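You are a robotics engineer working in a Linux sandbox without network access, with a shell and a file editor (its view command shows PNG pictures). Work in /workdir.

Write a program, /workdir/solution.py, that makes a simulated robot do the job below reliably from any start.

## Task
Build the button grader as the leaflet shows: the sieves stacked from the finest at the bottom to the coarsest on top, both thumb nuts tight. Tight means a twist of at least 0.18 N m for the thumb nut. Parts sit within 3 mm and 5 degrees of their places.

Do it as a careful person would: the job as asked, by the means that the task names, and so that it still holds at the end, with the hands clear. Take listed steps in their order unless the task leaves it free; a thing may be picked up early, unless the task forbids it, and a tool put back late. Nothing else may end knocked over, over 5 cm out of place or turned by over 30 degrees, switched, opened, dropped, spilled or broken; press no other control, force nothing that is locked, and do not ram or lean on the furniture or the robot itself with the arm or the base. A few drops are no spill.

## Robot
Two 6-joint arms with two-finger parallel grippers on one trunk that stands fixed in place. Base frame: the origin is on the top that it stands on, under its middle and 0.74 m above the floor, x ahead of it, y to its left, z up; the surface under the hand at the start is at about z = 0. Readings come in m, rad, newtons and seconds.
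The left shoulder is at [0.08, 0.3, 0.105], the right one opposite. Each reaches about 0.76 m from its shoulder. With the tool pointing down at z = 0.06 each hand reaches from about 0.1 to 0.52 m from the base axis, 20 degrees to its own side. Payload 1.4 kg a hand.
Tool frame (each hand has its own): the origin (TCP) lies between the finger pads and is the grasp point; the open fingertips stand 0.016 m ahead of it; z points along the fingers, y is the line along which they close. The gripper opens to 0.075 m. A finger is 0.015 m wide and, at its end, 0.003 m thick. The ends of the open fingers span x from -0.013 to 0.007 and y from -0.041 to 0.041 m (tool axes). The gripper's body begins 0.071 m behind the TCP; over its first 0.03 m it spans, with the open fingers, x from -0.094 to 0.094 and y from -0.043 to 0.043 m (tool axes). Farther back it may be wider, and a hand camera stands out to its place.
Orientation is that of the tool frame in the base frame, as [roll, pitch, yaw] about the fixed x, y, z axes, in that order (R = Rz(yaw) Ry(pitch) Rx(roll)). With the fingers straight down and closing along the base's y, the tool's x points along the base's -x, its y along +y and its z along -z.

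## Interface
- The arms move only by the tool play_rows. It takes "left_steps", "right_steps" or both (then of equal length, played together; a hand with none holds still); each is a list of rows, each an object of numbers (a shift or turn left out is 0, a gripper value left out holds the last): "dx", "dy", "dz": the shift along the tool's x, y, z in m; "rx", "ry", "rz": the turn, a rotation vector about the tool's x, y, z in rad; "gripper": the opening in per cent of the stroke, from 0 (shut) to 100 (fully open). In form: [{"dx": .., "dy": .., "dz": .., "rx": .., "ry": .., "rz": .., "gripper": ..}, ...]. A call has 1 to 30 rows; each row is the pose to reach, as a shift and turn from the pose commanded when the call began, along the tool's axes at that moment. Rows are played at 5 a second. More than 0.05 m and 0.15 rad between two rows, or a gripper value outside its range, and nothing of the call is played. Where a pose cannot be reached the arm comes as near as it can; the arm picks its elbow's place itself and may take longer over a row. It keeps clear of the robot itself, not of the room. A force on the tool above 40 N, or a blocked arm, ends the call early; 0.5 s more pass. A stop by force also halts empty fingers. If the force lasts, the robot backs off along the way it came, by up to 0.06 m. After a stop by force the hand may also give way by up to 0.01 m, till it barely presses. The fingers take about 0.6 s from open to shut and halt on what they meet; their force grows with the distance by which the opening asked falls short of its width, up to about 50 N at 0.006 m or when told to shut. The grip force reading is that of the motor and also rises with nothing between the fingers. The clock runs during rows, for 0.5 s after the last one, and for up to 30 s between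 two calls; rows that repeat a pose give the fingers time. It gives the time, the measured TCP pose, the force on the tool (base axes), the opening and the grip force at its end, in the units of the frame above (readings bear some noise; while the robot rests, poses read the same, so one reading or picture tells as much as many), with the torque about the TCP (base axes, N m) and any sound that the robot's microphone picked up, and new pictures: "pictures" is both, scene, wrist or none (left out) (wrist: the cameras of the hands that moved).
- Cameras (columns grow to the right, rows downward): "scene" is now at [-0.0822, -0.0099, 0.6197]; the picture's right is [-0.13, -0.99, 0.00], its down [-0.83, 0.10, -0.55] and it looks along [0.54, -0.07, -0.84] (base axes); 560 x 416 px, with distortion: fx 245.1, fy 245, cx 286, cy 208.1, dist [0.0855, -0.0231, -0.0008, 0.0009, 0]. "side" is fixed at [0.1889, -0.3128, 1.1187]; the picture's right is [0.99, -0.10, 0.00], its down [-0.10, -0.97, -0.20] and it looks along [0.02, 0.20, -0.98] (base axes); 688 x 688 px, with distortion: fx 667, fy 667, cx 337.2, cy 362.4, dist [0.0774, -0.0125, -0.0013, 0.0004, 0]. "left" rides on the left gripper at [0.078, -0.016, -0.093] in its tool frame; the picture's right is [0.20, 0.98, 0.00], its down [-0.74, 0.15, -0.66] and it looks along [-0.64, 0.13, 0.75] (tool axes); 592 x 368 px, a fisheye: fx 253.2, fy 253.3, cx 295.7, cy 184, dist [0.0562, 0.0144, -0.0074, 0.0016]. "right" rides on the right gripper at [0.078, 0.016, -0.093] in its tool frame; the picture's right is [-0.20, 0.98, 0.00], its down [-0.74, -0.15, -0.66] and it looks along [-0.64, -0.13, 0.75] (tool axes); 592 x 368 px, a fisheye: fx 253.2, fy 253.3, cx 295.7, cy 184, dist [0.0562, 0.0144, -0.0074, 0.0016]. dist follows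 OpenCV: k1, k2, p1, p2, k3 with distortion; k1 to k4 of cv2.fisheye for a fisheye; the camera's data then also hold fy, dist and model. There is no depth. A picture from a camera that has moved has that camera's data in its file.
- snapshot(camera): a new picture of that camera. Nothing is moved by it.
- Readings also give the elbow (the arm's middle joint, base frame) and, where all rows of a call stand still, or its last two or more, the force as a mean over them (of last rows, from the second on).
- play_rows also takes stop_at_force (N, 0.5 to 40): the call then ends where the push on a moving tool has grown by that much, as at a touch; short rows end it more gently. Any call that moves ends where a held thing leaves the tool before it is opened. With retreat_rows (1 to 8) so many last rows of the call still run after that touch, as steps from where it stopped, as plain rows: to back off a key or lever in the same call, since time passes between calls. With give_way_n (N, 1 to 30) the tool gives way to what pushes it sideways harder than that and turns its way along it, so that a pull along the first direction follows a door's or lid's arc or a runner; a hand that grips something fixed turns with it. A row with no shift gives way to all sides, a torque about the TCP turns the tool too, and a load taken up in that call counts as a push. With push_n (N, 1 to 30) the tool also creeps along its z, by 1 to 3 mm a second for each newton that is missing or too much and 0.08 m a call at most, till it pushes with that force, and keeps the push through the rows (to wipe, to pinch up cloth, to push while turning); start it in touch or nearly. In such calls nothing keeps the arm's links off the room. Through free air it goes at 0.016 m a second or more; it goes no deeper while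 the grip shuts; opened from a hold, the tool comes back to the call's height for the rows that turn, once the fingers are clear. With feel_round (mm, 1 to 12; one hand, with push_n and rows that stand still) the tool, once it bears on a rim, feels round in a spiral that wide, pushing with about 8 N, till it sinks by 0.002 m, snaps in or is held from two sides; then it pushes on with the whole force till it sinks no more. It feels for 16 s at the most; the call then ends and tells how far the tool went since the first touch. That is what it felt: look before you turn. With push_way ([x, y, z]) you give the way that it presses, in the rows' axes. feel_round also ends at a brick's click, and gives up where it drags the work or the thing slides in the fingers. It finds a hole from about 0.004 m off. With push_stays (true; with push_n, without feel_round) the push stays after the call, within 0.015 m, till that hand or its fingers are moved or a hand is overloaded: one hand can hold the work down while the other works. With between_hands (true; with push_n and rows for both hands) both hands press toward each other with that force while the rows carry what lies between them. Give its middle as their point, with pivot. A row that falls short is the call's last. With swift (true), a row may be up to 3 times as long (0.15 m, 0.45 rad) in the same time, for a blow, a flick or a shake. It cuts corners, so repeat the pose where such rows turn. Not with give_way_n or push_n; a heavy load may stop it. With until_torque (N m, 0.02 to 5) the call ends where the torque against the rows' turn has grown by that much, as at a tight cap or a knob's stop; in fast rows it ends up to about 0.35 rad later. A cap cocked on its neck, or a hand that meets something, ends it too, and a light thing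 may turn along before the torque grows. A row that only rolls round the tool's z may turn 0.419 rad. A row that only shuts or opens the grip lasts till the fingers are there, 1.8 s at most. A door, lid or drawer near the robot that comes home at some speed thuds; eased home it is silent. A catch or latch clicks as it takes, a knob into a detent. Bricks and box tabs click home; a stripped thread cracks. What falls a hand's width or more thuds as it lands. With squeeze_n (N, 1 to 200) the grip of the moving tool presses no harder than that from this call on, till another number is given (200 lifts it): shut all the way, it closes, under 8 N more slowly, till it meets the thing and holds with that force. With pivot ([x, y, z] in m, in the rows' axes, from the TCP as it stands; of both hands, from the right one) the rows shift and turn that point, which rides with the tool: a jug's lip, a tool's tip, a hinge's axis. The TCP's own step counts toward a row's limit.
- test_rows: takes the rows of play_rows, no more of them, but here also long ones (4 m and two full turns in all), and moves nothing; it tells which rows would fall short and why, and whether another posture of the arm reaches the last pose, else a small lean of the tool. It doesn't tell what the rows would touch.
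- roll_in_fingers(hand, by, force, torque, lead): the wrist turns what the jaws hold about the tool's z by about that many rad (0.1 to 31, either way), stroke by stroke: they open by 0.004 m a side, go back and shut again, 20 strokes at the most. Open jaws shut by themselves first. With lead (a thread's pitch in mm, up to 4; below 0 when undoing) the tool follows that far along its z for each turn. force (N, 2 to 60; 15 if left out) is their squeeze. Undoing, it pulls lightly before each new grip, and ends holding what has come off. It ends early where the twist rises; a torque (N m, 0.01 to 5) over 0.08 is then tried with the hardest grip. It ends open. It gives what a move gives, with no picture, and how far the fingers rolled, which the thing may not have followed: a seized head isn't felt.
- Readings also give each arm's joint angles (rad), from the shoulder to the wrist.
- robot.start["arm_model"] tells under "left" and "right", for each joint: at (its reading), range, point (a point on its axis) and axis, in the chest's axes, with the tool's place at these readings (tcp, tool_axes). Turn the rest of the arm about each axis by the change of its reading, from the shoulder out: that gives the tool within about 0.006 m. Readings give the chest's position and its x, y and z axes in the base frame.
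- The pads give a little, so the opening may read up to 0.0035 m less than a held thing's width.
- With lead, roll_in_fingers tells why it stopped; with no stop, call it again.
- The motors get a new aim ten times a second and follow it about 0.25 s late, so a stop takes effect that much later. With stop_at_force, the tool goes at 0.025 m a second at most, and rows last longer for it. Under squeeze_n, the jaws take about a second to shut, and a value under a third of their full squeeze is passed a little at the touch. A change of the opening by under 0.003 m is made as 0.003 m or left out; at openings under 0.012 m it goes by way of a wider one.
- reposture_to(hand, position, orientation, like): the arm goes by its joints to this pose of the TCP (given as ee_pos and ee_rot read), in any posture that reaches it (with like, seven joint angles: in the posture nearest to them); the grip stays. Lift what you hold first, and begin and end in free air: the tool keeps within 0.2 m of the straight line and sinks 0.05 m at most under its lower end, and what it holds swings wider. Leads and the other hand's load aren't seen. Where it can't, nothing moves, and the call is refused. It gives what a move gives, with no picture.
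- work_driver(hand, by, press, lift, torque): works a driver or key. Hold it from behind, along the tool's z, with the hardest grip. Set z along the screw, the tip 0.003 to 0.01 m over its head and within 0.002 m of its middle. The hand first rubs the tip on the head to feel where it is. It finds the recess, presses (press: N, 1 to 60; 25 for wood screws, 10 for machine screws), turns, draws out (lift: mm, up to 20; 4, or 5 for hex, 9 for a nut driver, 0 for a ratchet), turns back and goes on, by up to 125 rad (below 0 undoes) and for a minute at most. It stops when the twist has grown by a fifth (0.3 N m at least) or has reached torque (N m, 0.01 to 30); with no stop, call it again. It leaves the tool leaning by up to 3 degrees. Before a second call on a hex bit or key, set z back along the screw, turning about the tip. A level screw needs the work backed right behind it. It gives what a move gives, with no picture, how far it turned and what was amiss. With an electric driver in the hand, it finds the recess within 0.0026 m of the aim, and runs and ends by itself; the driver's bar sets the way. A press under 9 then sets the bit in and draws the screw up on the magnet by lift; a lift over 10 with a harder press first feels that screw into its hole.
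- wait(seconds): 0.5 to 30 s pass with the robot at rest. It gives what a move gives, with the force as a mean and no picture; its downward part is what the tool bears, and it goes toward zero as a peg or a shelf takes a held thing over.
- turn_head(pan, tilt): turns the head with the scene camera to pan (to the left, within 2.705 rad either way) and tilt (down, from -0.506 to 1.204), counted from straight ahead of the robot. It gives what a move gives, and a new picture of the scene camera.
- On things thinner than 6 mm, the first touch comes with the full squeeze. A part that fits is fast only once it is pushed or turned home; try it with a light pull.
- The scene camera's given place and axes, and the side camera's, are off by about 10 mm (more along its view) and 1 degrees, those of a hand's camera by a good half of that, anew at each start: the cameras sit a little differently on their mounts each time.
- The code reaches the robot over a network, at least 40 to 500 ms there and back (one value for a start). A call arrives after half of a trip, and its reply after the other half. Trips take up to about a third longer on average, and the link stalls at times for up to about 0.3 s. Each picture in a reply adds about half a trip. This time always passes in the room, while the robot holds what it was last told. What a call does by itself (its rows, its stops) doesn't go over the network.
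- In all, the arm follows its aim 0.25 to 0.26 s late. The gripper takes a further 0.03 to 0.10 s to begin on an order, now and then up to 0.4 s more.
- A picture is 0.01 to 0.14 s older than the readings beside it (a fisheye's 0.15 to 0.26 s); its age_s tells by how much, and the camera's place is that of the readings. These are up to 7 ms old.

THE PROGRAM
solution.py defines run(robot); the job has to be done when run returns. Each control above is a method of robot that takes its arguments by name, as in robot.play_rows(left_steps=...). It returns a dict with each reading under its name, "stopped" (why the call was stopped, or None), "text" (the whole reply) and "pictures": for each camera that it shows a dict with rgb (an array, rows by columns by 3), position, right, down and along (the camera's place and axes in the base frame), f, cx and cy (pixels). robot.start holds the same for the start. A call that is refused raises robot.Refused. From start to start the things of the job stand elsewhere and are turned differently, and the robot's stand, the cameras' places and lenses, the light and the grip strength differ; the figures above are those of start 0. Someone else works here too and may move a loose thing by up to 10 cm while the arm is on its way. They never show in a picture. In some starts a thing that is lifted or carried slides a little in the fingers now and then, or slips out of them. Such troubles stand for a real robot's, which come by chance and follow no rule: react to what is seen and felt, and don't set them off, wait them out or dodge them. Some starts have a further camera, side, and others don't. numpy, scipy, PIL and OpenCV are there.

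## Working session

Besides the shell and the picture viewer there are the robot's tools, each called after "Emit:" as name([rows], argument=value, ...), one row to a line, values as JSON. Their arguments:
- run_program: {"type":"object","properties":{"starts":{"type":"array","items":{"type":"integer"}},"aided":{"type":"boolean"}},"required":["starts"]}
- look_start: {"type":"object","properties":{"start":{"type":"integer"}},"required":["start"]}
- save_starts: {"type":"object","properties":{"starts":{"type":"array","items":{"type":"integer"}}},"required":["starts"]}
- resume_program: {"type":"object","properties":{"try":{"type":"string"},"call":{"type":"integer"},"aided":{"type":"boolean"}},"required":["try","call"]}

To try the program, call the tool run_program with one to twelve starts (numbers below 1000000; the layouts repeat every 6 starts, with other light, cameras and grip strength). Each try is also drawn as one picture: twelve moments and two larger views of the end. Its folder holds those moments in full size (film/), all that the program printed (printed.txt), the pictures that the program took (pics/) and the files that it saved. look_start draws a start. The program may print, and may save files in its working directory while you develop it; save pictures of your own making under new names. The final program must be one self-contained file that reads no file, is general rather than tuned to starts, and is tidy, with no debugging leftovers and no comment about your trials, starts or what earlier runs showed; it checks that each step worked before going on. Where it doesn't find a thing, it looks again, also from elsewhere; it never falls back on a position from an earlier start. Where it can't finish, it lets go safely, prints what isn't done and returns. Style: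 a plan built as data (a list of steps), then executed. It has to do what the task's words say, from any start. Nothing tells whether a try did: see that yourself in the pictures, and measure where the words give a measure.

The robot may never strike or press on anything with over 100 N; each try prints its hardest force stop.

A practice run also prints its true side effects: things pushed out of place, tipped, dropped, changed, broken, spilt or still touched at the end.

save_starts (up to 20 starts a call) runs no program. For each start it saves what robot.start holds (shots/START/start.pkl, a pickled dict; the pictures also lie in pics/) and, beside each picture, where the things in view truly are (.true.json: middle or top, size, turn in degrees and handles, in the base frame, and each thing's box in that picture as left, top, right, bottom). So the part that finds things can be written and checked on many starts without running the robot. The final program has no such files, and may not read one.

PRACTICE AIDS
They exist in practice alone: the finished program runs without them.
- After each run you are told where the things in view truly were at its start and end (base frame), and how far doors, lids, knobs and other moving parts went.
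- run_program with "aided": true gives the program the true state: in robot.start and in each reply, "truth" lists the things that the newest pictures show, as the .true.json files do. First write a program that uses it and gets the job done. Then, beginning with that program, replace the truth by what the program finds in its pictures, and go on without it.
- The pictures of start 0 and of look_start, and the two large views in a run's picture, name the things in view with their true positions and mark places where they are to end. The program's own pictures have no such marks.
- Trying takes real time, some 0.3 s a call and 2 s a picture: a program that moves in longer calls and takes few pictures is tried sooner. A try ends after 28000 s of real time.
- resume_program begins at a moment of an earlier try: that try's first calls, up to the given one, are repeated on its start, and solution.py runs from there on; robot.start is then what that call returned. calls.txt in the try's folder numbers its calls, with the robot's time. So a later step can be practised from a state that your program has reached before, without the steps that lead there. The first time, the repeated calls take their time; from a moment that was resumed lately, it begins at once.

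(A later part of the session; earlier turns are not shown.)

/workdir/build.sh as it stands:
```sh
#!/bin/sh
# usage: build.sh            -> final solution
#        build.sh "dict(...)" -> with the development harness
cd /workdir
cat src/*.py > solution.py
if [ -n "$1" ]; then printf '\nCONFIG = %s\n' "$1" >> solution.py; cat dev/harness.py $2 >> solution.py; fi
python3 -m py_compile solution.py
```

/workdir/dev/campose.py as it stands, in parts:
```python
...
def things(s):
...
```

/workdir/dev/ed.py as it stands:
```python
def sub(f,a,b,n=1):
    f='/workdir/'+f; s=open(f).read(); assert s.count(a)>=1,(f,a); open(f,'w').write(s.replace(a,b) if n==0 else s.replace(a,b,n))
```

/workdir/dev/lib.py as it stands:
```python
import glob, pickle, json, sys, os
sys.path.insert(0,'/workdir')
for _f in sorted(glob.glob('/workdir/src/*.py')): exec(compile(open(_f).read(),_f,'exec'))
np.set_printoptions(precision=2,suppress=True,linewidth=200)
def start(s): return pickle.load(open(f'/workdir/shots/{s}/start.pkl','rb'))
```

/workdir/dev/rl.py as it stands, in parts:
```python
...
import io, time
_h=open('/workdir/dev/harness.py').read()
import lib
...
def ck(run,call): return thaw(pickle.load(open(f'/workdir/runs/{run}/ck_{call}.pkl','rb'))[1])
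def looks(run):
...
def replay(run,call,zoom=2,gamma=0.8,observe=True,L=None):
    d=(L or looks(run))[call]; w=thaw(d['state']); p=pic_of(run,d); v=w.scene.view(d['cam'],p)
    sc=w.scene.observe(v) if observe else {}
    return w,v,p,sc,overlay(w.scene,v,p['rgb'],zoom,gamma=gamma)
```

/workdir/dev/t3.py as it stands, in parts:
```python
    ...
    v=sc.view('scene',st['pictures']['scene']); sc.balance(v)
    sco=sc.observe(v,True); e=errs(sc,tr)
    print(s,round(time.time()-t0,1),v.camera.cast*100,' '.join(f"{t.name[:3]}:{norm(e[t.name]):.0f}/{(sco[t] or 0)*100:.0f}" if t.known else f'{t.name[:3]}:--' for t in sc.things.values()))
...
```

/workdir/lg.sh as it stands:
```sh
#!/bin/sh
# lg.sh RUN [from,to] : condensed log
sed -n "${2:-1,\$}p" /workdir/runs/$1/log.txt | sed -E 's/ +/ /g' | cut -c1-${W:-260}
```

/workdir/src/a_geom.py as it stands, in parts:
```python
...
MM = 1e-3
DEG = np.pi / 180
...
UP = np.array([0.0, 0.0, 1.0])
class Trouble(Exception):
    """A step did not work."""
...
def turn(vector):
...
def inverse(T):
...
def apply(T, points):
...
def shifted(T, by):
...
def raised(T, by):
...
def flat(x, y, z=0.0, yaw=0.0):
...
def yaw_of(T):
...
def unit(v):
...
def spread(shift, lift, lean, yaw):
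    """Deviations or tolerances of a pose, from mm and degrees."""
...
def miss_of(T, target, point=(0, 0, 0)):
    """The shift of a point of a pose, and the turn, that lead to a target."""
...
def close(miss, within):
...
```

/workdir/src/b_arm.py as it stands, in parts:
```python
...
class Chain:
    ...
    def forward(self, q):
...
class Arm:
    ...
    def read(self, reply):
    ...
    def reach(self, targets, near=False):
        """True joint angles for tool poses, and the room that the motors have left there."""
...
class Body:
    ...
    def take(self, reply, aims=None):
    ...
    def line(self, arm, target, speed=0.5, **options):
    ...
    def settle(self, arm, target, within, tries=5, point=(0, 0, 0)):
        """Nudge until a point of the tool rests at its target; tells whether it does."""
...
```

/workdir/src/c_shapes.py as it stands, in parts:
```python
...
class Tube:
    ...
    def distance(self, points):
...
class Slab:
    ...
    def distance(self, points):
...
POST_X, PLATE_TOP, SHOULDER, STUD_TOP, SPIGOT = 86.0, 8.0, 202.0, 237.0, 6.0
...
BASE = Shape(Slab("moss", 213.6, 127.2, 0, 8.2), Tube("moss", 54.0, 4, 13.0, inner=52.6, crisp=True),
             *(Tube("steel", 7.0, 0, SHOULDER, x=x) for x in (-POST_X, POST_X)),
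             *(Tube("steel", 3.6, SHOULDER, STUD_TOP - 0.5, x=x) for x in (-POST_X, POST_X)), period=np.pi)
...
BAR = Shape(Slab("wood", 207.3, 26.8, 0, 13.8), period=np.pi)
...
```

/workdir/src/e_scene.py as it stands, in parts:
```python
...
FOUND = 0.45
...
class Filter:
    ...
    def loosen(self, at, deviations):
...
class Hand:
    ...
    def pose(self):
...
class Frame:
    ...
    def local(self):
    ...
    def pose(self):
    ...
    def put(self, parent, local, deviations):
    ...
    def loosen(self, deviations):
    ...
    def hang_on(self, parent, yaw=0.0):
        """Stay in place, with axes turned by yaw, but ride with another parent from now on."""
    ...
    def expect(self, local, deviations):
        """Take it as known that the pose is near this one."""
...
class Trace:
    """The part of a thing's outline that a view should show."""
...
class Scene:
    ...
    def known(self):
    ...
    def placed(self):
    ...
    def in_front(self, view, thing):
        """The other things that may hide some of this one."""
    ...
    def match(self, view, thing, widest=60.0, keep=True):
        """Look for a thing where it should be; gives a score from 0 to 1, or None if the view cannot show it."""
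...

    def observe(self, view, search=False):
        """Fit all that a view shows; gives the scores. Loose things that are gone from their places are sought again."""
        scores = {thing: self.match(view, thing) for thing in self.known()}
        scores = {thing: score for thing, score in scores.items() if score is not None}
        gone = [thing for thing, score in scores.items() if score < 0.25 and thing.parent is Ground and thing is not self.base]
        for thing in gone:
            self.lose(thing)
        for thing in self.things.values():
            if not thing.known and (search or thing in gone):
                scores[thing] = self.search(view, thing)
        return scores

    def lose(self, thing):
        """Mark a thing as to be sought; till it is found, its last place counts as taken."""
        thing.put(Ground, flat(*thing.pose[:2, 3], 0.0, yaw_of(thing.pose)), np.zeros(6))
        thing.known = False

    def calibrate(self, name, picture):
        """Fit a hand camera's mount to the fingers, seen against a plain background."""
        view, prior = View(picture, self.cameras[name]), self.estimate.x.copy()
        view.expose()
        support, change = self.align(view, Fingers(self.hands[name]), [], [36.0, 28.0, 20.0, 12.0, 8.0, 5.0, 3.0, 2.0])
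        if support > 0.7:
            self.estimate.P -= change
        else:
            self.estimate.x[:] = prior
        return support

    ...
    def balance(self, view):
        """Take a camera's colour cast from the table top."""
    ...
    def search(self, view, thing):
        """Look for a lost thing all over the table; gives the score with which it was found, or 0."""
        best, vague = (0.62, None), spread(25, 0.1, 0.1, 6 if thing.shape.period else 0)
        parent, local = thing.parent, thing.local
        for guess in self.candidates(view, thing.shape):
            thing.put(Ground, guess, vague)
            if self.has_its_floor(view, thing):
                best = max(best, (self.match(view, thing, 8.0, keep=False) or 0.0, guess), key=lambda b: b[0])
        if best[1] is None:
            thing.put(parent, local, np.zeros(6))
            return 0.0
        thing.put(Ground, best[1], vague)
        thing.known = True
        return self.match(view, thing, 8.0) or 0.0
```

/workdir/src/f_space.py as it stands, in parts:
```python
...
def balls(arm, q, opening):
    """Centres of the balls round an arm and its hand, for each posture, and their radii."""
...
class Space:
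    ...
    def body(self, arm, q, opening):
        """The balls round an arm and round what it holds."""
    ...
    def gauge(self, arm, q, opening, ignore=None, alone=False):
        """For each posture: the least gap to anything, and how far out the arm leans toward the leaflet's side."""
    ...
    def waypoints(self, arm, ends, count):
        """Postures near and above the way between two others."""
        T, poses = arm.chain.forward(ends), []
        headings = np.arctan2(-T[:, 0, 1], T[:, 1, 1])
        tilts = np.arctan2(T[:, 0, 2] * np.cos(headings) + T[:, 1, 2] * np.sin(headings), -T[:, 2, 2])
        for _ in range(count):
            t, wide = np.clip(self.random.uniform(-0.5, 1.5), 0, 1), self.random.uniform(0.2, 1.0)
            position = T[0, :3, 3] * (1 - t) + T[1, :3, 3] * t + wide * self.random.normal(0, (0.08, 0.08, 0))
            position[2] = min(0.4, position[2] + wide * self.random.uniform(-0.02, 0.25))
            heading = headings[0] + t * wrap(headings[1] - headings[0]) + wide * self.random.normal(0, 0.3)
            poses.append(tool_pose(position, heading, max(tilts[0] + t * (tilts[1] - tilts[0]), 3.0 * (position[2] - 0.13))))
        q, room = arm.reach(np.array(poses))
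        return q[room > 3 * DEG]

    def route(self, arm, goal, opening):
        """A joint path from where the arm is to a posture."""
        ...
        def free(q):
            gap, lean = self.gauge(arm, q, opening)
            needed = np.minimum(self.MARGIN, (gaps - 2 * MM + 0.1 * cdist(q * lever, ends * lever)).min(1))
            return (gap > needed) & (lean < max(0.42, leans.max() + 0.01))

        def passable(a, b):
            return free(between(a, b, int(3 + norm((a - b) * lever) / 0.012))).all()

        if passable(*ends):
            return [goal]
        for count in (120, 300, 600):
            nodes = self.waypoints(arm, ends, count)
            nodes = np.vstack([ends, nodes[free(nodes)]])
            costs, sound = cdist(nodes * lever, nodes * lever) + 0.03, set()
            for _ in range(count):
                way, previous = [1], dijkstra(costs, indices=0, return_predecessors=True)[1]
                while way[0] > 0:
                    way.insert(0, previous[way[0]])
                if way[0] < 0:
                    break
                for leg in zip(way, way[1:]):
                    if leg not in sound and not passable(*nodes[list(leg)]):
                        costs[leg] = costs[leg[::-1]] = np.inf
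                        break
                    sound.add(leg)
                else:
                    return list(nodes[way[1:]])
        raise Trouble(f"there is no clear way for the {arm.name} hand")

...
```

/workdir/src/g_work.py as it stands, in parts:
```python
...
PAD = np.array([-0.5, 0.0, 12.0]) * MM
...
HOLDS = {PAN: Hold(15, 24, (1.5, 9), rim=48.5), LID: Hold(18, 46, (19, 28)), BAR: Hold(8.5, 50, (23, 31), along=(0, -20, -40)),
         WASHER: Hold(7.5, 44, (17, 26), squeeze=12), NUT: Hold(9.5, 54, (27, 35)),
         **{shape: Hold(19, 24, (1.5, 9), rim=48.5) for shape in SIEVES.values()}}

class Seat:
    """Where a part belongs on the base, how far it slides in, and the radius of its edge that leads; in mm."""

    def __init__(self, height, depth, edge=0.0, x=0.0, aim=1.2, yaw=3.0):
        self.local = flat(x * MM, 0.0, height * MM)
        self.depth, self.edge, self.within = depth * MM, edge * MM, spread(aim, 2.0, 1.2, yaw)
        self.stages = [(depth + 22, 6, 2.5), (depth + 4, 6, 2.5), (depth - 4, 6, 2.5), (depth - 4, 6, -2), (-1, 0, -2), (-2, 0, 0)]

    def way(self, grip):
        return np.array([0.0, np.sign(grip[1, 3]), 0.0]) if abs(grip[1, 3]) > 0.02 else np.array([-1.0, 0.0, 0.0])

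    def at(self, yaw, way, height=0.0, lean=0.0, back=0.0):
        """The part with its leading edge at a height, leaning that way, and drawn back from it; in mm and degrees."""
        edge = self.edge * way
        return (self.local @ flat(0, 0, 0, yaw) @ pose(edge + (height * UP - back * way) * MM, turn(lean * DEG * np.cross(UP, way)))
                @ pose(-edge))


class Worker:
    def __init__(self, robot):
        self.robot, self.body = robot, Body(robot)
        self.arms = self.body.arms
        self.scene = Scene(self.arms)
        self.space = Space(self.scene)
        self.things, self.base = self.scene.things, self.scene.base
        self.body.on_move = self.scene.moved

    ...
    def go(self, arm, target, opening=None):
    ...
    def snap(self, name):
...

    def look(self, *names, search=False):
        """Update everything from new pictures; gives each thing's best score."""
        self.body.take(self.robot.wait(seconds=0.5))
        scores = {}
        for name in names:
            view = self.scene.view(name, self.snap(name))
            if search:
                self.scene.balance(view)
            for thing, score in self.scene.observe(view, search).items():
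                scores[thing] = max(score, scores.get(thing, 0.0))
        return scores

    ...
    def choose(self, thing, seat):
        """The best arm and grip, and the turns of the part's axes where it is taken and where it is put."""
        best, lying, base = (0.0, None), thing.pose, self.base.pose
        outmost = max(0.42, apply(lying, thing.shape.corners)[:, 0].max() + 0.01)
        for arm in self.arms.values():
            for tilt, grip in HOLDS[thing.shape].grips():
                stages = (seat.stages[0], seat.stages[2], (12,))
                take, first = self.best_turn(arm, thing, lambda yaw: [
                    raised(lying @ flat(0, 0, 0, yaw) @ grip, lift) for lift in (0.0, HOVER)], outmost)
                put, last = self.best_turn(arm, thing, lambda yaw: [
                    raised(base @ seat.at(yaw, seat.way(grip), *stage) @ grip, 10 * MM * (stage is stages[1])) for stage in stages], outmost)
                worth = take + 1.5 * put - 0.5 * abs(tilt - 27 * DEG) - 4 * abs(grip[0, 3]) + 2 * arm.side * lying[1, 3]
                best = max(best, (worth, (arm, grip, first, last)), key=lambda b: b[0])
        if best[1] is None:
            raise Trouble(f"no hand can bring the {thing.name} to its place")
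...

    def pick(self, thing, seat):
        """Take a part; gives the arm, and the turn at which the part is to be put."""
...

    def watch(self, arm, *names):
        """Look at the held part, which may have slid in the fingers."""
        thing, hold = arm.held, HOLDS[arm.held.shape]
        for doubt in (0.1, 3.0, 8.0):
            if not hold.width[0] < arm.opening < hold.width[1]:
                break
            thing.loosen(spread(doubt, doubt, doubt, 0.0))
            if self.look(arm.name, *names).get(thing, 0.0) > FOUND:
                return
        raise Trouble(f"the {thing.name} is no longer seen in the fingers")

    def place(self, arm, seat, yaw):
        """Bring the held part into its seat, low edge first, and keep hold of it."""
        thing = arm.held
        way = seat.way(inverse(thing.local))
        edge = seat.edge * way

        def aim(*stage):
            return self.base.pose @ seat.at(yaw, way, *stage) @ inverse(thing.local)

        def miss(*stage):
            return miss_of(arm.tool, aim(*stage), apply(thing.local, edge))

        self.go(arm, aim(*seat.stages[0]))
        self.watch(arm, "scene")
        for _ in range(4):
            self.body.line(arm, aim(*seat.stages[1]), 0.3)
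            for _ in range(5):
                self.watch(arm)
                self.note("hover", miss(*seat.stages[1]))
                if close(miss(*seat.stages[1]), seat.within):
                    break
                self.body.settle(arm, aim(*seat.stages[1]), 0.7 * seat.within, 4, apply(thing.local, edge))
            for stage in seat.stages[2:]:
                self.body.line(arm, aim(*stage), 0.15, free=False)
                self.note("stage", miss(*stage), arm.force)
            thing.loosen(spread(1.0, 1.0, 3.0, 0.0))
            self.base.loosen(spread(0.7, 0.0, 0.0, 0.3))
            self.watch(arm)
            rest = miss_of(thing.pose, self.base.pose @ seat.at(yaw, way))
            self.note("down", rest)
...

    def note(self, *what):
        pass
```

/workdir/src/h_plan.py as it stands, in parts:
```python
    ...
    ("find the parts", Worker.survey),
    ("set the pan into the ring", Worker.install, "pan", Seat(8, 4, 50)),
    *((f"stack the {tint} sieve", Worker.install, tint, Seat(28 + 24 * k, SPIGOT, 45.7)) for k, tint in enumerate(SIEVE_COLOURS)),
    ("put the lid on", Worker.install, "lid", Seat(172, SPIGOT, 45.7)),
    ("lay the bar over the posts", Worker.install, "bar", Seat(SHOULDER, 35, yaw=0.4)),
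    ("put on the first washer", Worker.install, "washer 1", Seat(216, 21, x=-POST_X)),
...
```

```bash
cd /workdir; cat > /tmp/e.py <<'E'
import sys; sys.path.insert(0,'/workdir/dev')
from ed import sub
sub('src/e_scene.py','''        best, vague = (0.62, None), spread''','''        best, vague = (0.6, None), spread''')
sub('src/e_scene.py','''                best = max(best, (self.match(view, thing, 8.0, keep=False) or 0.0, guess), key=lambda b: b[0])
''','''                chance = 1.4 / max(4.0, Trace(view, thing, self.in_front(view, thing)).weights.sum())
                best = max(best, ((self.match(view, thing, 8.0, keep=False) or 0.0) - chance, guess), key=lambda b: b[0])
''')
s=open('/workdir/src/e_scene.py').read()
a=s.index('    def observe(self'); b=s.index('    def lose(self')
s=s[:a]+'''    def built(self):
        """The base, what is on it, and what the hands hold."""
        return [thing for thing in self.known() if thing is self.base or thing.parent is not Ground]

    def observe(self, view, things):
        """Fit those of the things that a view shows; gives their scores."""
        scores = {thing: self.match(view, thing) for thing in things}
        return {thing: score for thing, score in scores.items() if score is not None}

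    def inspect(self, view, search):
        """Fit all that a view shows, and seek the loose things that are gone from their places, or all that are lost."""
        scores, eye = self.observe(view, self.known()), view.camera.pose[:3, 3]
        gone = [thing for thing, score in scores.items()
                if score < 0.25 and thing not in self.built() and unit(eye - thing.pose[:3, 3])[2] > 0.5]
        for thing in gone:
            self.lose(thing)
        for thing in self.things.values():
            if not thing.known and (search or thing in gone):
                scores[thing] = self.search(view, thing)
        return scores

    def drift(self):
        """Allow for what may have shifted since the last look."""
        for thing in self.known():
            if thing is self.base:
                thing.loosen(spread(0.15, 0.0, 0.0, 0.05))
            elif thing.parent is Ground:
                thing.loosen(spread(0.3, 0.0, 0.0, 0.2 * bool(thing.shape.period)))

'''+s[b:]
open('/workdir/src/e_scene.py','w').write(s)

s=open('/workdir/src/g_work.py').read()
a=s.index('class Seat:'); b=s.index('class Worker:')
s=s[:a]+'''class Seat:
    """Where a part belongs on the base, how far it slides in, the radius of its edge that leads, and its lean; in mm and degrees."""

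    def __init__(self, height, depth, edge=0.0, lean=0.0, back=0.0, x=0.0):
        self.local = flat(x * MM, 0.0, height * MM)
        self.depth, self.edge, self.lean, self.back = depth, edge * MM, lean, back

    def at(self, yaw, way, height=0.0, share=1.0):
        """The part with its leading edge at a height in mm, with a share of its lean, and drawn back from that edge."""
        edge = self.edge * way
        lean = turn(share * self.lean * DEG * np.cross(UP, way))
        return self.local @ flat(0, 0, 0, yaw) @ pose(edge + (height * UP - share * self.back * way) * MM, lean) @ pose(-edge)


def low_side(thing, grip):
    """The side of a part that goes in first."""
    return np.array([1.0, 0.0, 0.0]) if thing.shape is BAR else np.array([0.0, np.sign(grip[1, 3] + 0.01), 0.0])


'''+s[b:]
a=s.index('    def look(self'); b=s.index('    def calibrate(self')
s=s[:a]+'''    def look(self, *names, things=None, search=False):
        """Update the things, or everything, from new pictures; gives each thing's best score."""
        self.body.take(self.robot.wait(seconds=0.5))
        self.scene.drift()
        scores = {}
        for name in names:
            view = self.scene.view(name, self.snap(name))
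            if search:
                self.scene.balance(view)
            for thing, score in (self.scene.observe(view, things) if things else self.scene.inspect(view, search)).items():
                scores[thing] = max(score, scores.get(thing, 0.0))
        return scores

'''+s[b:]
s=s.replace('''                stages = (seat.stages[0], seat.stages[2], (12,))
''','''                stages = ((seat.depth + 25, 1.0), (seat.depth / 2, 1.0), (10, 0.0))
''').replace('''                    raised(base @ seat.at(yaw, seat.way(grip), *stage) @ grip, 10 * MM * (stage is stages[1])) for stage in stages], outmost)''',
'''                    base @ seat.at(yaw, low_side(thing, grip), *stage) @ grip for stage in stages], outmost)''')
a=s.index('    def watch(self'); b=s.index('    def note(self')
s=s[:a]+'''    def watch(self, arm, *names):
        """Look at the held part, which may have slid in the fingers, and at what is built."""
        thing, hold = arm.held, HOLDS[arm.held.shape]
        for doubt in (0.5, 3.0, 8.0):
            if not hold.width[0] < arm.opening < hold.width[1]:
                break
            thing.loosen(spread(doubt, doubt, doubt, 0.0))
            if self.look(arm.name, *names, things=self.scene.built()).get(thing, 0.0) > FOUND:
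                return
        raise Trouble(f"the {thing.name} is no longer seen in the fingers")

    def line_up(self, arm, goal, point, within, *names):
        """Look and nudge by turns, till the held part rests at its goal; the point of it counts most."""
        for rounds_left in range(5, -1, -1):
            self.watch(arm, *names)
            target, spot = goal() @ inverse(arm.held.local), apply(arm.held.local, point)
            miss = miss_of(arm.tool, target, spot)
            self.note("hover", miss)
            if close(miss, within * (1 if rounds_left > 1 else 1.6)):
                return
            self.body.settle(arm, target, 0.7 * within, 4, spot)
        raise Trouble(f"the {arm.held.name} cannot be lined up with its place")

    def let_go(self, arm, opening):
        thing = arm.held
        self.body.grip(arm, opening)
        arm.held = None
        thing.hang_on(self.base)

    def nest(self, arm, seat, yaw):
        """Set the held part down low edge first, then draw it loosely toward that edge, so that the far edge drops in too."""
        thing, hold = arm.held, HOLDS[arm.held.shape]
        way = low_side(thing, inverse(thing.local))
        below = max((t for t in self.scene.built() if t is not thing and t.parent is self.base), key=lambda t: t.local[2, 3], default=None)

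        def goal(height, share=1.0):
            off = np.zeros(3) if below is None else below.local[:3, 3] * (1, 1, 0)
            return self.base.pose @ shifted(seat.at(yaw, way, height, share), share * off)

        self.go(arm, goal(seat.depth + 25) @ inverse(thing.local))
        self.watch(arm)
        self.body.line(arm, goal(seat.depth + 4) @ inverse(thing.local), 0.3)
        self.line_up(arm, lambda: goal(seat.depth + 4), seat.edge * way, spread(1.0, 2.0, 1.5, 4.0))
        grip, spot = inverse(thing.local), apply(thing.local, seat.edge * way)
        self.body.line(arm, goal(1.0) @ grip, 0.15, free=False)
        self.note("down", miss_of(arm.tool, goal(1.0) @ grip, spot), arm.force)
        self.body.settle(arm, goal(0.5) @ grip, spread(1.2, 1.5, 2.0, 4.0), 2, spot)
        self.note("down", miss_of(arm.tool, goal(0.5) @ grip, spot), arm.force)
        self.let_go(arm, max(12.5 * MM, arm.opening + 6 * MM))
        self.look(arm.name, things=[self.base])
        home = goal(0.0, 0.0) @ grip
        outward = (self.base.pose @ seat.at(yaw, way))[:3, :3] @ way
        self.body.line(arm, shifted(home, 6.5 * MM * outward), 0.15, free=False)
        self.note("drawn", miss_of(arm.tool, home, PAD), arm.force)
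        self.look(arm.name, things=[self.base])
        self.body.settle(arm, home, spread(1.2, 2.0, 2.0, 4.0), 4, PAD)
        self.note("home", miss_of(arm.tool, home, PAD), arm.force)
        self.body.grip(arm, hold.opening - 4 * MM)
        thing.put(self.base, seat.at(yaw, way, 0.0, 0.0), spread(2.0, 2.0, 2.5, 0.0))
        self.body.line(arm, raised(arm.tool, 30 * MM))

    def check(self, arm, thing, seat):
        self.base.loosen(spread(0.7, 0.0, 0.0, 0.3))
        score = self.look(arm.name, things=self.scene.built()).get(thing, 0.0)
        miss = miss_of(thing.local, seat.local)
        self.note("released", miss, score)
        if score < FOUND or not close(np.r_[miss[:5], 0.0], spread(3.0, 1.8, 2.0, 1.0)):
            raise Trouble(f"the {thing.name} does not sit right")
        thing.expect(seat.local @ flat(0, 0, 0, yaw_of(thing.local)), spread(1.5, 0.1, 0.1, 5.0))

    def install(self, name, seat):
        thing = self.things[name]
        arm, yaw = self.pick(thing, seat)
        self.nest(arm, seat, yaw)
        self.check(arm, thing, seat)

'''+s[b:]
open('/workdir/src/g_work.py','w').write(s)
sub('src/h_plan.py','Seat(8, 4, 50)','Seat(8, 4, 50, 5, 1.5)')
sub('src/h_plan.py','Seat(28 + 24 * k, SPIGOT, 45.7)','Seat(28 + 24 * k, SPIGOT, 45.7, 5, 1.5)')
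sub('src/h_plan.py','Seat(172, SPIGOT, 45.7)','Seat(172, SPIGOT, 45.7, 5, 1.5)')
sub('src/h_plan.py','Seat(SHOULDER, 35, yaw=0.4)','Seat(SHOULDER, 35)')
sub('dev/t3.py','sc.observe(v,True)','sc.inspect(v,True)')
sub('dev/rl.py','w.scene.observe(v) if','w.scene.observe(v,w.scene.known()) if')
E
python3 /tmp/e.py; python3 dev/t3.py | sed -E 's/.*(nut:[^ ]* nut:.*)/\1/' | tr '\n' ';'; ./build.sh "dict(last=5)"
```

```text
nut:9/100 nut:-- was:10/100 was:--;nut:3/100 nut:16/98 was:6/100 was:--;nut:20/100 nut:-- was:21/100 was:--;nut:3/100 nut:-- was:2/100 was:13/100;nut:31/100 nut:-- was:28/100 was:--;nut:6/100 nut:-- was:7/100 was:--;nut:9/100 nut:-- was:10/100 was:--;nut:13/100 nut:22/97 was:17/100 was:--;nut:10/100 nut:-- was:10/100 was:--;nut:14/100 nut:-- was:15/100 was:--;nut:17/98 nut:-- was:16/100 was:--;nut:2/100 nut:-- was:1/100 was:--;nut:13/100 nut:-- was:14/100 was:--;nut:7/100 nut:8/100 was:8/100 was:--;nut:11/100 nut:-- was:13/100 was:--;nut:14/100 nut:-- was:16/100 was:--;nut:20/100 nut:-- was:21/100 was:210/99;nut:31/100 nut:-- was:33/100 was:--;nut:7/100 nut:-- was:9/100 was:--;nut:2/100 nut:10/100 was:4/100 was:--;
```

Emit:
run_program(starts=[0], aided=true)

```text
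start 0: the program ran to its end; ended at 161 s after 93 calls; force stops 0; side effects: none; picture: runs/016_start0/film.png
truly, at the start (base frame, m): grader base middle [0.27, -0.057, 0.118], turned -90.0 degrees; catch pan middle [0.182, -0.241, 0.013], turned -84.0 degrees; sieve middle [0.368, 0.26, 0.015], turned -117.0 degrees; sieve middle [0.212, -0.414, 0.015], turned -89.0 degrees; sieve middle [0.233, 0.13, 0.015], turned -99.0 degrees; sieve middle [0.381, -0.248, 0.015], turned -93.0 degrees; sieve middle [0.214, 0.289, 0.015], turned -74.0 degrees; sieve middle [0.368, 0.13, 0.015], turned -72.0 degrees; grader lid middle [0.383, -0.391, 0.014], turned -82.0 degrees; clamp bar middle [0.41, -0.058, 0.007], turned -95.0 degrees; rubber washer middle [0.391, 0.391, 0.005], turned -82.0 degrees; rubber washer middle [0.48, -0.417, 0.005], turned -75.0 degrees; thumb nut middle [0.273, 0.393, 0.009], turned -114.0 degrees; thumb nut middle [0.231, -0.505, 0.009], turned -110.0 degrees; leaflet middle [0.569, 0.242, 0.133], turned -88.0 degrees
truly, at the end (base frame, m): grader base middle [0.27, -0.057, 0.118], turned -90.0 degrees; catch pan middle [0.269, -0.057, 0.022], turned -26.0 degrees; sieve middle [0.368, 0.26, 0.015], turned -117.0 degrees; sieve middle [0.212, -0.414, 0.015], turned -89.0 degrees; sieve middle [0.233, 0.13, 0.015], turned -99.0 degrees; sieve middle [0.381, -0.248, 0.015], turned -93.0 degrees; sieve middle [0.214, 0.289, 0.015], turned -74.0 degrees; sieve middle [0.368, 0.13, 0.015], turned -72.0 degrees; grader lid middle [0.383, -0.391, 0.014], turned -82.0 degrees; clamp bar middle [0.41, -0.058, 0.007], turned -95.0 degrees; rubber washer middle [0.391, 0.391, 0.005], turned -82.0 degrees; rubber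 washer middle [0.48, -0.417, 0.005], turned -75.0 degrees; thumb nut middle [0.273, 0.393, 0.009], turned -114.0 degrees; thumb nut middle [0.231, -0.505, 0.009], turned -110.0 degrees; leaflet middle [0.569, 0.242, 0.133], turned -88.0 degrees
truly, parts that move: light switch rocker turns from -7 (shut) to 7 (open) degrees: 7 at the start, 7 to 7 on the way, 7 at the end
[0] STEP 0 calibrate the hand cameras t=0 pics=0 cpu=0
[20] STEP 1 find the parts t=32 pics=4 cpu=1
[42] STEP 2 set the pan into the ring t=80 pics=11 cpu=7
[93] STEP 3 stack the yellow sieve t=160 pics=23 cpu=11
[93] st')))
    ~~~~~~~^^^^^^^^^^^^^^^^^^^^^^^^^^^^^^^^^^^^^^^^^^^^^^^^^^^^^^^
  File "solution.py", line 1520, in execute
    action(worker, *arguments)
    ~~~~~~^^^^^^^^^^^^^^^^^^^^
  File "solution.py", line 1496, in install
    arm, yaw = self.pick(thing, seat)
               ~~~~~~~~~^^^^^^^^^^^^^
  File "solution.py", line 1637, in pick
    return _pick(self, thing, *a, **kw)
  File "solution.py", line 1396, in pick
    self.park(self.other(arm))
    ~~~~~~~~~^^^^^^^^^^^^^^^^^
  File "solution.py", line 1282, in park
    self.go(arm, arm.chain.forward(arm.rest))
    ~~~~~~~^^^^^^^^^^^^^^^^^^^^^^^^^^^^^^^^^^
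  File "solution.py", line 1275, in go
    path = self.space.route(arm, goal, max(arm.opening, opening or 0.0))
  File "solution.py", line 1200, in route
    raise Trouble(f"there is no clear way for the {arm.name} hand")
<run_path>.Trouble: there is no clear way for the right hand
```

```bash
cd /workdir; ./lg.sh 016_start0; cat > /tmp/c.py <<'E'
import sys; sys.path.insert(0,'/workdir/dev')
from rl import *
L=looks('016_start0')
for c,d in L.items():
    if c>60:
        t=[t for t in d['truth'] if t['name']=='catch pan']
        if t: print(c,t[0]['centre'],t[0]['tilt'],t[0]['foot_top_z'])
E
python3 /tmp/c.py
```

```text
[0 0s] STEP 0 calibrate the hand cameras t=0 pics=0 cpu=0
[20 32s] STEP 1 find the parts t=32 pics=4 cpu=1
[23 36s] look scene base:0.84 | base [-9.4 8.2 0.3] tilt 0.0/0 yaw 0.4;
[26 45s] look left base:0.72 orange:0.58 | base [-8.1 4.9 0.3] tilt 0.0/0 yaw -0.0;
[30 58s] look right base:0.48 | base [-5.6 3.0 0.2] tilt 0.2/0 yaw -0.2;
[33 63s] look left base:0.95 | base [-4.4 -0.2 0.2] tilt 0.2/0 yaw 0.0;
[36 70s] look right base:0.77 | base [-1.6 -0.1 0.2] tilt 0.2/0 yaw 0.5;
[39 75s] look left | base [-1.6 -0.3 0.2] tilt 0.2/0 yaw 0.5;
[42 80s] look right green:0.51 | base [-2.8 -0.6 0.2] tilt 0.2/0 yaw 0.3;
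[42 80s] STEP 2 set the pan into the ring t=80 pics=11 cpu=7
[46 90s] look right base:0.73 lid:0.02 pan:0.55 nut 1:0.00 | base [-0.9 0.2 0.2] tilt 0.2/0 yaw 0.4; pan [-1.1 0.8 -0.6] tilt 0.0/0;
[49 94s] look right base:0.65 blue:0.56 lid:0.01 pan:0.76 washer 2:0.31 | base [-1.0 0.5 0.2] tilt 0.1/0 yaw 0.4; pan [ 1.3 -0.2 -0.6] tilt 0.1/0;
[54 101s] look right base:0.61 lid:0.00 pan:0.72 washer 2:0.01 | base [-1.1 0.8 0.2] tilt 0.1/0 yaw 0.3; pan [ 1.9 -0.3 -0.6] tilt 0.1/0;
[59 109s] look right base:0.76 pan:0.80 | pan [ 2.0 0.3 -1.0] tilt 2.0/2; base [-1.1 0.7 0.2] tilt 0.1/0 yaw 0.3;
[62 116s] look right base:0.67 pan:0.69 | pan [ 0.1 0.4 -1.4] tilt 4.3/5; base [-1.0 0.8 0.2] tilt 0.1/0 yaw 0.3;
[65 120s] look right base:0.65 pan:0.67 | pan [-0.3 0.4 -1.8] tilt 5.2/6; base [-1.0 0.9 0.2] tilt 0.1/0 yaw 0.3;
[65 120s] hover [-3.6 -4.0 -3.3 -0.4 0.4 0.1]
[68 124s] look right base:0.74 pan:0.71 | pan [-0.2 1.0 -1.7] tilt 4.8/5; base [-0.9 1.0 0.2] tilt 0.1/0 yaw 0.4;
[68 124s] hover [ 0.4 1.3 1.1 0.7 -0.9 0.9]
[74 133s] look right base:0.67 pan:0.69 | pan [-0.4 0.5 -1.3] tilt 4.6/5; base [-0.9 1.0 0.2] tilt 0.1/0 yaw 0.4;
[74 133s] hover [-1.5 -2.5 -0.4 -0.3 -0.4 0.9]
[77 136s] look right base:0.75 pan:0.71 | pan [ 0.0 0.7 -1.7] tilt 4.7/5; base [-0.9 1.1 0.2] tilt 0.1/0 yaw 0.4;
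[77 136s] hover [ 0.1 0.6 1.1 0.5 -0.8 0.9]
[78 139s] down [-1.0 0.4 0.0 -0.1 0.1 0.2] [2.6 1.9 2.4]
[78 139s] down [-1.0 0.4 -0.5 -0.1 0.1 0.2] [2.6 1.9 2.4]
[82 144s] look right base:0.69 | base [-1.0 1.1 0.2] tilt 0.1/0 yaw 0.3; pan [1.6 1.4 4.0] tilt 5.1/0;
[83 147s] drawn [ 3.6 -1.8 0.3 0.4 0.7 -0.2] [-0.3 0.2 2.3]
[85 148s] look right base:0.71 | base [-0.9 1.2 0.2] tilt 0.1/0 yaw 0.3; pan [1.6 1.5 4.0] tilt 5.1/0;
[88 154s] home [-0.5 -0.2 0.2 0.2 0.7 0.7] [-1.0 -1.0 -1.2]
[93 160s] look right base:0.70 pan:0.71 | base [-0.7 1.0 0.2] tilt 0.1/0 yaw 0.4; pan [-0.0 1.9 -1.7] tilt 0.4/0;
[93 160s] released [-1.1 -0.5 0.1 -0.4 0.1 30.0] 0.71
[93 160s] STEP 3 stack the yellow sieve t=160 pics=23 cpu=11
[93 160s] st')))
 ~~~~~~~^^^^^^^^^^^^^^^^^^^^^^^^^^^^^^^^^^^^^^^^^^^^^^^^^^^^^^^
 File "solution.py", line 1520, in execute
 action(worker, *arguments)
 ~~~~~~^^^^^^^^^^^^^^^^^^^^
 File "solution.py", line 1496, in install
 arm, yaw = self.pick(thing, seat)
 ~~~~~~~~~^^^^^^^^^^^^^
 File "solution.py", line 1637, in pick
 return _pick(self, thing, *a, **kw)
 File "solution.py", line 1396, in pick
 self.park(self.other(arm))
 ~~~~~~~~~^^^^^^^^^^^^^^^^^
 File "solution.py", line 1282, in park
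 self.go(arm, arm.chain.forward(arm.rest))
 ~~~~~~~^^^^^^^^^^^^^^^^^^^^^^^^^^^^^^^^^^
 File "solution.py", line 1275, in go
 path = self.space.route(arm, goal, max(arm.opening, opening or 0.0))
 File "solution.py", line 1200, in route
 raise Trouble(f"there is no clear way for the {arm.name} hand")
<run_path>.Trouble: there is no clear way for the right hand

62 [0.267, -0.058, 0.052] 5 [0.034, 0.07]
65 [0.273, -0.053, 0.038] 6 [0.019, 0.056]
68 [0.269, -0.059, 0.033] 5 [0.014, 0.051]
74 [0.271, -0.055, 0.034] 5 [0.017, 0.052]
77 [0.269, -0.058, 0.033] 5 [0.015, 0.051]
82 [0.269, -0.057, 0.022] 0 [0.009, 0.035]
85 [0.269, -0.057, 0.022] 0 [0.009, 0.035]
93 [0.269, -0.057, 0.022] 0 [0.009, 0.035]
```

```bash
cd /workdir; cat > /tmp/c.py <<'E'
import sys; sys.path.insert(0,'/workdir/dev')
from rl import *
w=ck('016_start0',93); a=w.arms['right']
print(a.tool, a.opening)
ends=np.array([a.joints,a.rest]); print(w.space.gauge(a,ends,a.opening))
for h in (0.01,0.02,0.04,0.08,0.12):
    q,r=a.reach(raised(a.tool,h)); print(h,r/DEG,w.space.gauge(a,q[None],a.opening))
for t in w.scene.placed(): print(t.name,t.known,t.pose[:3,3],t.parent.__class__.__name__)
E
python3 /tmp/c.py
```

```text
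[[-0.4 -0.9  0.3  0.2]
 [-0.8  0.5  0.4 -0.0]
 [-0.5 -0.0 -0.9  0.1]
 [ 0.0  0.0  0.0  1.0]] 0.0196
(array([0.0, 0.1]), array([0.2, 0.1]))
0.01 48.52585412786061 (array([0.0]), array([0.2]))
0.02 50.375170085816485 (array([0.0]), array([0.2]))
0.04 49.34054796426223 (array([0.0]), array([0.2]))
0.08 40.12232505180419 (array([0.0]), array([0.2]))
0.12 31.122922003102012 (array([0.0]), array([0.1]))
base True [ 0.3 -0.1 -0.0] type
yellow True [ 0.4  0.3 -0.0] type
green True [ 0.2 -0.4  0.0] type
white True [0.2 0.1 0.0] type
blue True [ 0.4 -0.2 -0.0] type
orange True [0.2 0.3 0.0] type
red True [ 0.4  0.1 -0.0] type
bar True [ 0.4 -0.1  0.0] type
lid True [ 0.4 -0.4  0.0] type
pan True [ 0.3 -0.1  0.0] Thing
nut 1 True [ 0.2 -0.5  0.0] type
nut 2 True [0.3 0.4 0.0] type
washer 1 True [0.4 0.4 0.0] type
washer 2 True [ 0.5 -0.4 -0.0] type
```

View /workdir/runs/016_start0/film.png

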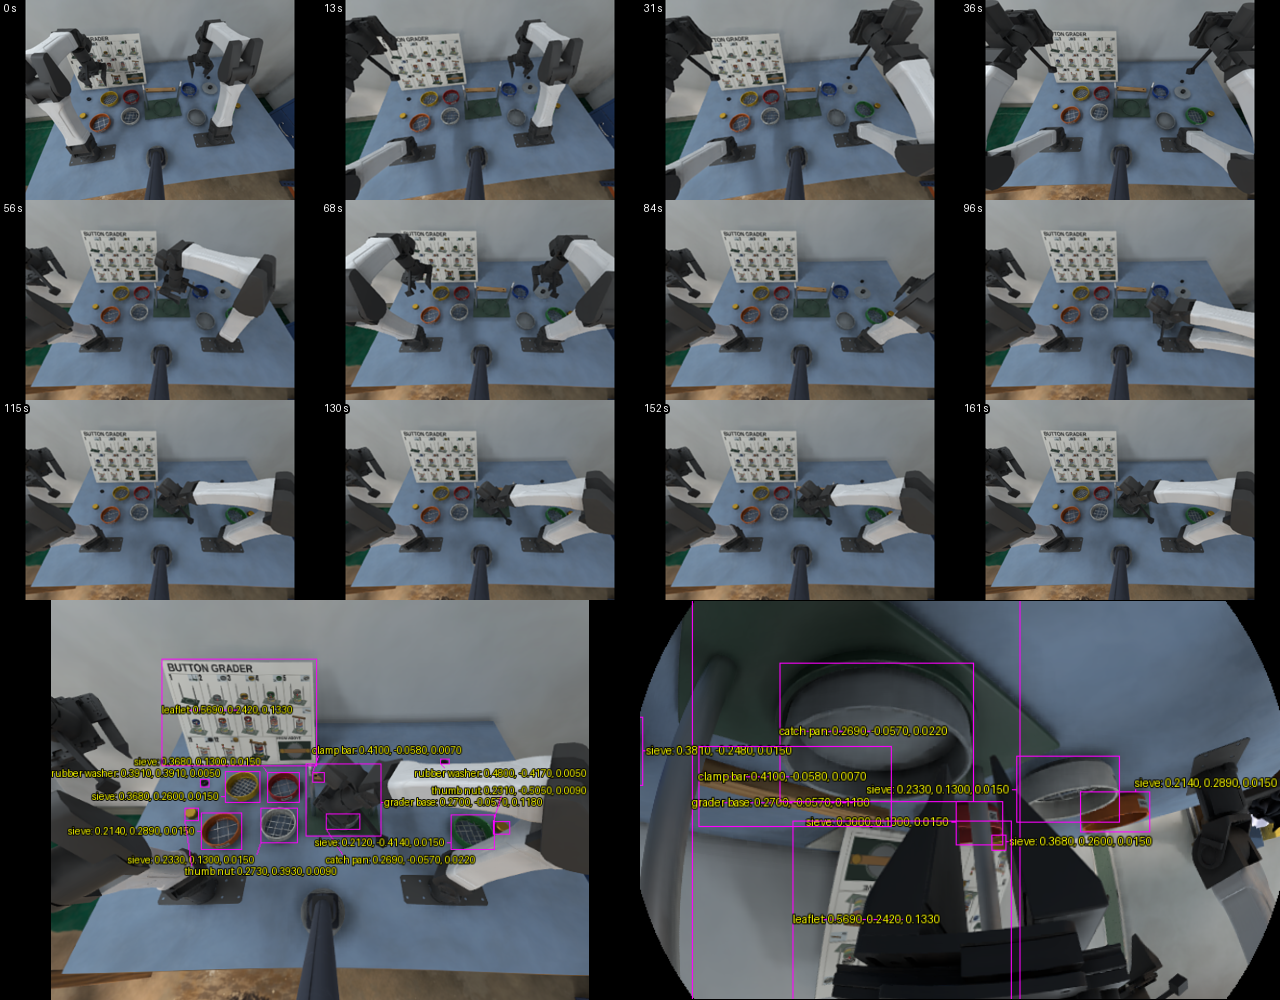

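```bash
cd /workdir; cat > /tmp/c.py <<'E'
import sys; sys.path.insert(0,'/workdir/dev')
from rl import *
np.set_printoptions(precision=3,floatmode='fixed')
w=ck('016_start0',93); a=w.arms['right']
print(a.tool, a.opening)
ends=np.array([a.joints,a.rest]); print(w.space.gauge(a,ends,a.opening))
for h in (0.01,0.02,0.04,0.08,0.12,0.16,0.2):
    q,r=a.reach(raised(a.tool,h)); print(h,r/DEG,w.space.gauge(a,q[None],a.opening))
c,r=balls(a,a.joints,a.opening); d=BASE.distance(apply(inverse(w.base.pose),c[0]))-r; i=np.argsort(d)[:5]; print(i,d[i],c[0][i])
E
python3 /tmp/c.py
```

```text
[[-0.439 -0.860  0.261  0.223]
 [-0.752  0.511  0.417 -0.039]
 [-0.491 -0.013 -0.871  0.058]
 [ 0.000  0.000  0.000  1.000]] 0.0196
(array([0.012, 0.084]), array([0.211, 0.138]))
0.01 48.52585412786061 (array([0.021]), array([0.205]))
0.02 50.375170085816485 (array([0.023]), array([0.199]))
0.04 49.34054796426223 (array([0.023]), array([0.187]))
0.08 40.12232505180419 (array([0.027]), array([0.163]))
0.12 31.122922003102012 (array([0.041]), array([0.139]))
0.16 22.050540295104394 (array([0.058]), array([0.115]))
0.2 12.473990466269433 (array([0.069]), array([0.091]))
[66 20 41 22 72] [0.023 0.024 0.029 0.029 0.030] [[ 0.263 -0.012  0.153]
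 [ 0.235 -0.016  0.264]
 [ 0.225  0.010  0.152]
 [ 0.215 -0.031  0.045]
 [ 0.238 -0.011  0.170]]
```

```bash
cd /workdir; cat > /tmp/e.py <<'E'
import sys; sys.path.insert(0,'/workdir/dev')
from ed import sub
sub('src/f_space.py','''        T, poses = arm.chain.forward(ends), []
''','''        T = arm.chain.forward(ends)
        poses = [raised(end, lift) for end in T for lift in np.arange(0.02, 0.25, 0.03)]
''')
sub('src/f_space.py','''        if passable(*ends):
''','''        def shortened(path):
            if len(path) == 1:
                return []
            far = next(k for k in range(len(path) - 1, 0, -1) if k == 1 or passable(path[0], path[k]))
            return [path[far]] + shortened(path[far:])

        if passable(*ends):
''')
sub('src/f_space.py','''            costs, sound = cdist(nodes * lever, nodes * lever) + 0.03, set()
''','''            lengths = cdist(nodes * lever, nodes * lever)
            costs, sound = lengths + 4 * lengths ** 2 + 0.02, set()
''')
sub('src/f_space.py','return list(nodes[way[1:]])','return shortened(nodes[way])')
sub('src/h_plan.py','Seat(8, 4, 50,','Seat(8.7, 4, 50,')
sub('src/h_plan.py','Seat(28 + 24','Seat(28.7 + 24')
sub('src/h_plan.py','Seat(172,','Seat(172.7,')
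E
python3 /tmp/e.py; cat > /tmp/c.py <<'E'
import sys; sys.path.insert(0,'/workdir/dev')
from rl import *
np.set_printoptions(precision=3,floatmode='fixed')
w=ck('016_start0',93); a=w.arms['right']
for i in range(4):
    t=time.time(); p=w.space.route(a,a.rest,a.opening); print(time.time()-t,a.chain.forward(np.array(p))[:,:3,3])
E
python3 /tmp/c.py; ./build.sh "dict(last=10,resume=('016_start0',93))"
```

```text
0.7134535312652588 [[ 0.177 -0.159  0.190]
 [ 0.260 -0.450  0.240]]
0.2089862823486328 [[ 0.213 -0.090  0.122]
 [ 0.202 -0.140  0.205]
 [ 0.240 -0.286  0.190]
 [ 0.260 -0.450  0.240]]
0.5667486190795898 [[ 0.223 -0.039  0.138]
 [ 0.241 -0.032  0.180]
 [ 0.361 -0.221  0.248]
 [ 0.260 -0.450  0.240]]
0.2082347869873047 [[ 0.203 -0.132  0.212]
 [ 0.244 -0.366  0.247]
 [ 0.260 -0.450  0.240]]
```

Emit:
resume_program(try="016_start0", call=93, aided=true)

```text
start 0: the program ran to its end; ended at 177 s after 7 calls; force stops 0; side effects: none; picture: runs/017_start0/film.png
truly, at the start (base frame, m): grader base middle [0.27, -0.057, 0.118], turned -90.0 degrees; catch pan middle [0.182, -0.241, 0.013], turned -84.0 degrees; sieve middle [0.368, 0.26, 0.015], turned -117.0 degrees; sieve middle [0.212, -0.414, 0.015], turned -89.0 degrees; sieve middle [0.233, 0.13, 0.015], turned -99.0 degrees; sieve middle [0.381, -0.248, 0.015], turned -93.0 degrees; sieve middle [0.214, 0.289, 0.015], turned -74.0 degrees; sieve middle [0.368, 0.13, 0.015], turned -72.0 degrees; grader lid middle [0.383, -0.391, 0.014], turned -82.0 degrees; clamp bar middle [0.41, -0.058, 0.007], turned -95.0 degrees; rubber washer middle [0.391, 0.391, 0.005], turned -82.0 degrees; rubber washer middle [0.48, -0.417, 0.005], turned -75.0 degrees; thumb nut middle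 [0.273, 0.393, 0.009], turned -114.0 degrees; thumb nut middle [0.231, -0.505, 0.009], turned -110.0 degrees; leaflet middle [0.569, 0.242, 0.133], turned -88.0 degrees
truly, at the end (base frame, m): grader base middle [0.27, -0.057, 0.118], turned -90.0 degrees; catch pan middle [0.269, -0.057, 0.022], turned -26.0 degrees; sieve middle [0.325, 0.313, 0.015], turned -117.0 degrees; sieve middle [0.212, -0.414, 0.015], turned -89.0 degrees; sieve middle [0.233, 0.13, 0.015], turned -99.0 degrees; sieve middle [0.381, -0.248, 0.015], turned -93.0 degrees; sieve middle [0.214, 0.289, 0.015], turned -74.0 degrees; sieve middle [0.368, 0.13, 0.015], turned -72.0 degrees; grader lid middle [0.383, -0.391, 0.014], turned -82.0 degrees; clamp bar middle [0.41, -0.058, 0.007], turned -95.0 degrees; rubber washer middle [0.391, 0.391, 0.005], turned -82.0 degrees; rubber washer middle [0.48, -0.417, 0.005], turned -75.0 degrees; thumb nut middle [0.273, 0.393, 0.009], turned -114.0 degrees; thumb nut middle [0.231, -0.505, 0.009], turned -110.0 degrees; leaflet middle [0.569, 0.242, 0.133], turned -88.0 degrees
[93] STEP 3 stack the yellow sieve t=0 pics=0 cpu=0
[100] Traceback (most recent call last):
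  File "solution.py", line 1683, in run
    execute(worker, steps_from(worker, first, CONFIG.get('last')))
    ~~~~~~~^^^^^^^^^^^^^^^^^^^^^^^^^^^^^^^^^^^^^^^^^^^^^^^^^^^^^^^
  File "solution.py", line 1528, in execute
    action(worker, *arguments)
    ~~~~~~^^^^^^^^^^^^^^^^^^^^
  File "solution.py", line 1504, in install
    arm, yaw = self.pick(thing, seat)
               ~~~~~~~~~^^^^^^^^^^^^^
  File "solution.py", line 1645, in pick
    return _pick(self, thing, *a, **kw)
  File "solution.py", line 1412, in pick
    raise Trouble(f"the {thing.name} is no longer where it was")
<run_path>.Trouble: the yellow is no longer where it was
```

```bash
cd /workdir; ./lg.sh 017_start0 | grep -v "look" 
```

```text
[93 0s] STEP 3 stack the yellow sieve t=0 pics=0 cpu=0
[100 177s] Traceback (most recent call last):
 File "solution.py", line 1683, in run
 execute(worker, steps_from(worker, first, CONFIG.get('last')))
 ~~~~~~~^^^^^^^^^^^^^^^^^^^^^^^^^^^^^^^^^^^^^^^^^^^^^^^^^^^^^^^
 File "solution.py", line 1528, in execute
 action(worker, *arguments)
 ~~~~~~^^^^^^^^^^^^^^^^^^^^
 File "solution.py", line 1504, in install
 arm, yaw = self.pick(thing, seat)
 ~~~~~~~~~^^^^^^^^^^^^^
 File "solution.py", line 1645, in pick
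 return _pick(self, thing, *a, **kw)
 File "solution.py", line 1412, in pick
 raise Trouble(f"the {thing.name} is no longer where it was")
<run_path>.Trouble: the yellow is no longer where it was
```

```bash
cd /workdir; cat dev/e2.py | tail -25; ./lg.sh 017_start0 | grep " look "
```

```text
        x.go(L,tool_pose([0.36,0.3,0.25],0,35*DEG))
        x.go(R,tool_pose([0.36,-0.3,0.32],0,45*DEG)); x.go(R,tool_pose([0.40,-0.06,0.33],70*DEG,45*DEG))
        T=grasp_at([0.273,0.393,0.010],0.4,30*DEG)
        x.go(L,raised(T,0.07),0.055); b.line(L,T); b.settle(L,T); x.snap('open','left')
        b.grip(L,0,6); print('opening',L.opening); b.line(L,raised(T,0.07))
        x.go(L,tool_pose([0.3,0.25,0.3],-20*DEG,40*DEG))
        P=np.array([0.27,0.033,0.237]); h=-52*DEG
        def nut(tag,*cams):
            t=x.near(x.snap(tag,'left',*cams),'thumb nut',L.tool[:3,3]); return t
        T=grasp_at(P+[0,0,0.03],h+30*DEG,30*DEG); x.go(L,T); b.settle(L,T)
        for k in range(3):
            t=nut('hover','right'); print(brief(t)); T=shifted(L.tool,P+[0,0,0.013]-t['centre']); T[:3,:3]=tool_pose(P,h+30*DEG,30*DEG)[:3,:3]; b.settle(L,T,0.5*MM)
        for k in range(7):
            T=raised(T,-0.003); b.line(L,T,0.2); t=nut('down','right'); print('down',(L.tool[:3,3]-T[:3,3])*1000,t['centre'],t['yaw'],t['tilt'],L.force)
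            if L.tool[2,3]-T[2,3]>0.004: break
        for s in range(3):
            path=L.reach(np.array([about(P,-a*DEG)@T for a in range(5,61,5)]),near=True)[0]
            b.follow(L,path,0.6); t=nut('turned','right'); print('turned',b.stopped,t['centre'],t['yaw'],t['tilt'],L.force,L.torque*100)
            E=L.tool
            L.lag*=0; b.grip(L,0.05); t=nut('opened','right'); print('opened',t['centre'],t['yaw'],t['tilt'])
            if t['centre'][2]<0.2: break
            G=grasp_at(np.array(t['centre'])+[0,0,0.001],h+30*DEG,30*DEG)
            b.follow(L,L.reach(np.array([about(P,-a*DEG)@G for a in range(55,-1,-5)]),near=True)[0]); b.settle(L,G)
            b.grip(L,0,5); T=raised(L.tool,-0.002)
    finally: x.save()
[97 173s] look left base:0.76 yellow:0.83 | base [-1.2 0.9 0.2] tilt 0.1/0 yaw 0.6; yellow [-2.4 -0.2 -0.4] tilt 0.1/0;
[100 177s] look left base:0.72 yellow:0.62 | base [-1.3 1.0 0.2] tilt 0.1/0 yaw 0.6; yellow [-3.3 -0.1 -0.4] tilt 0.0/0;
```

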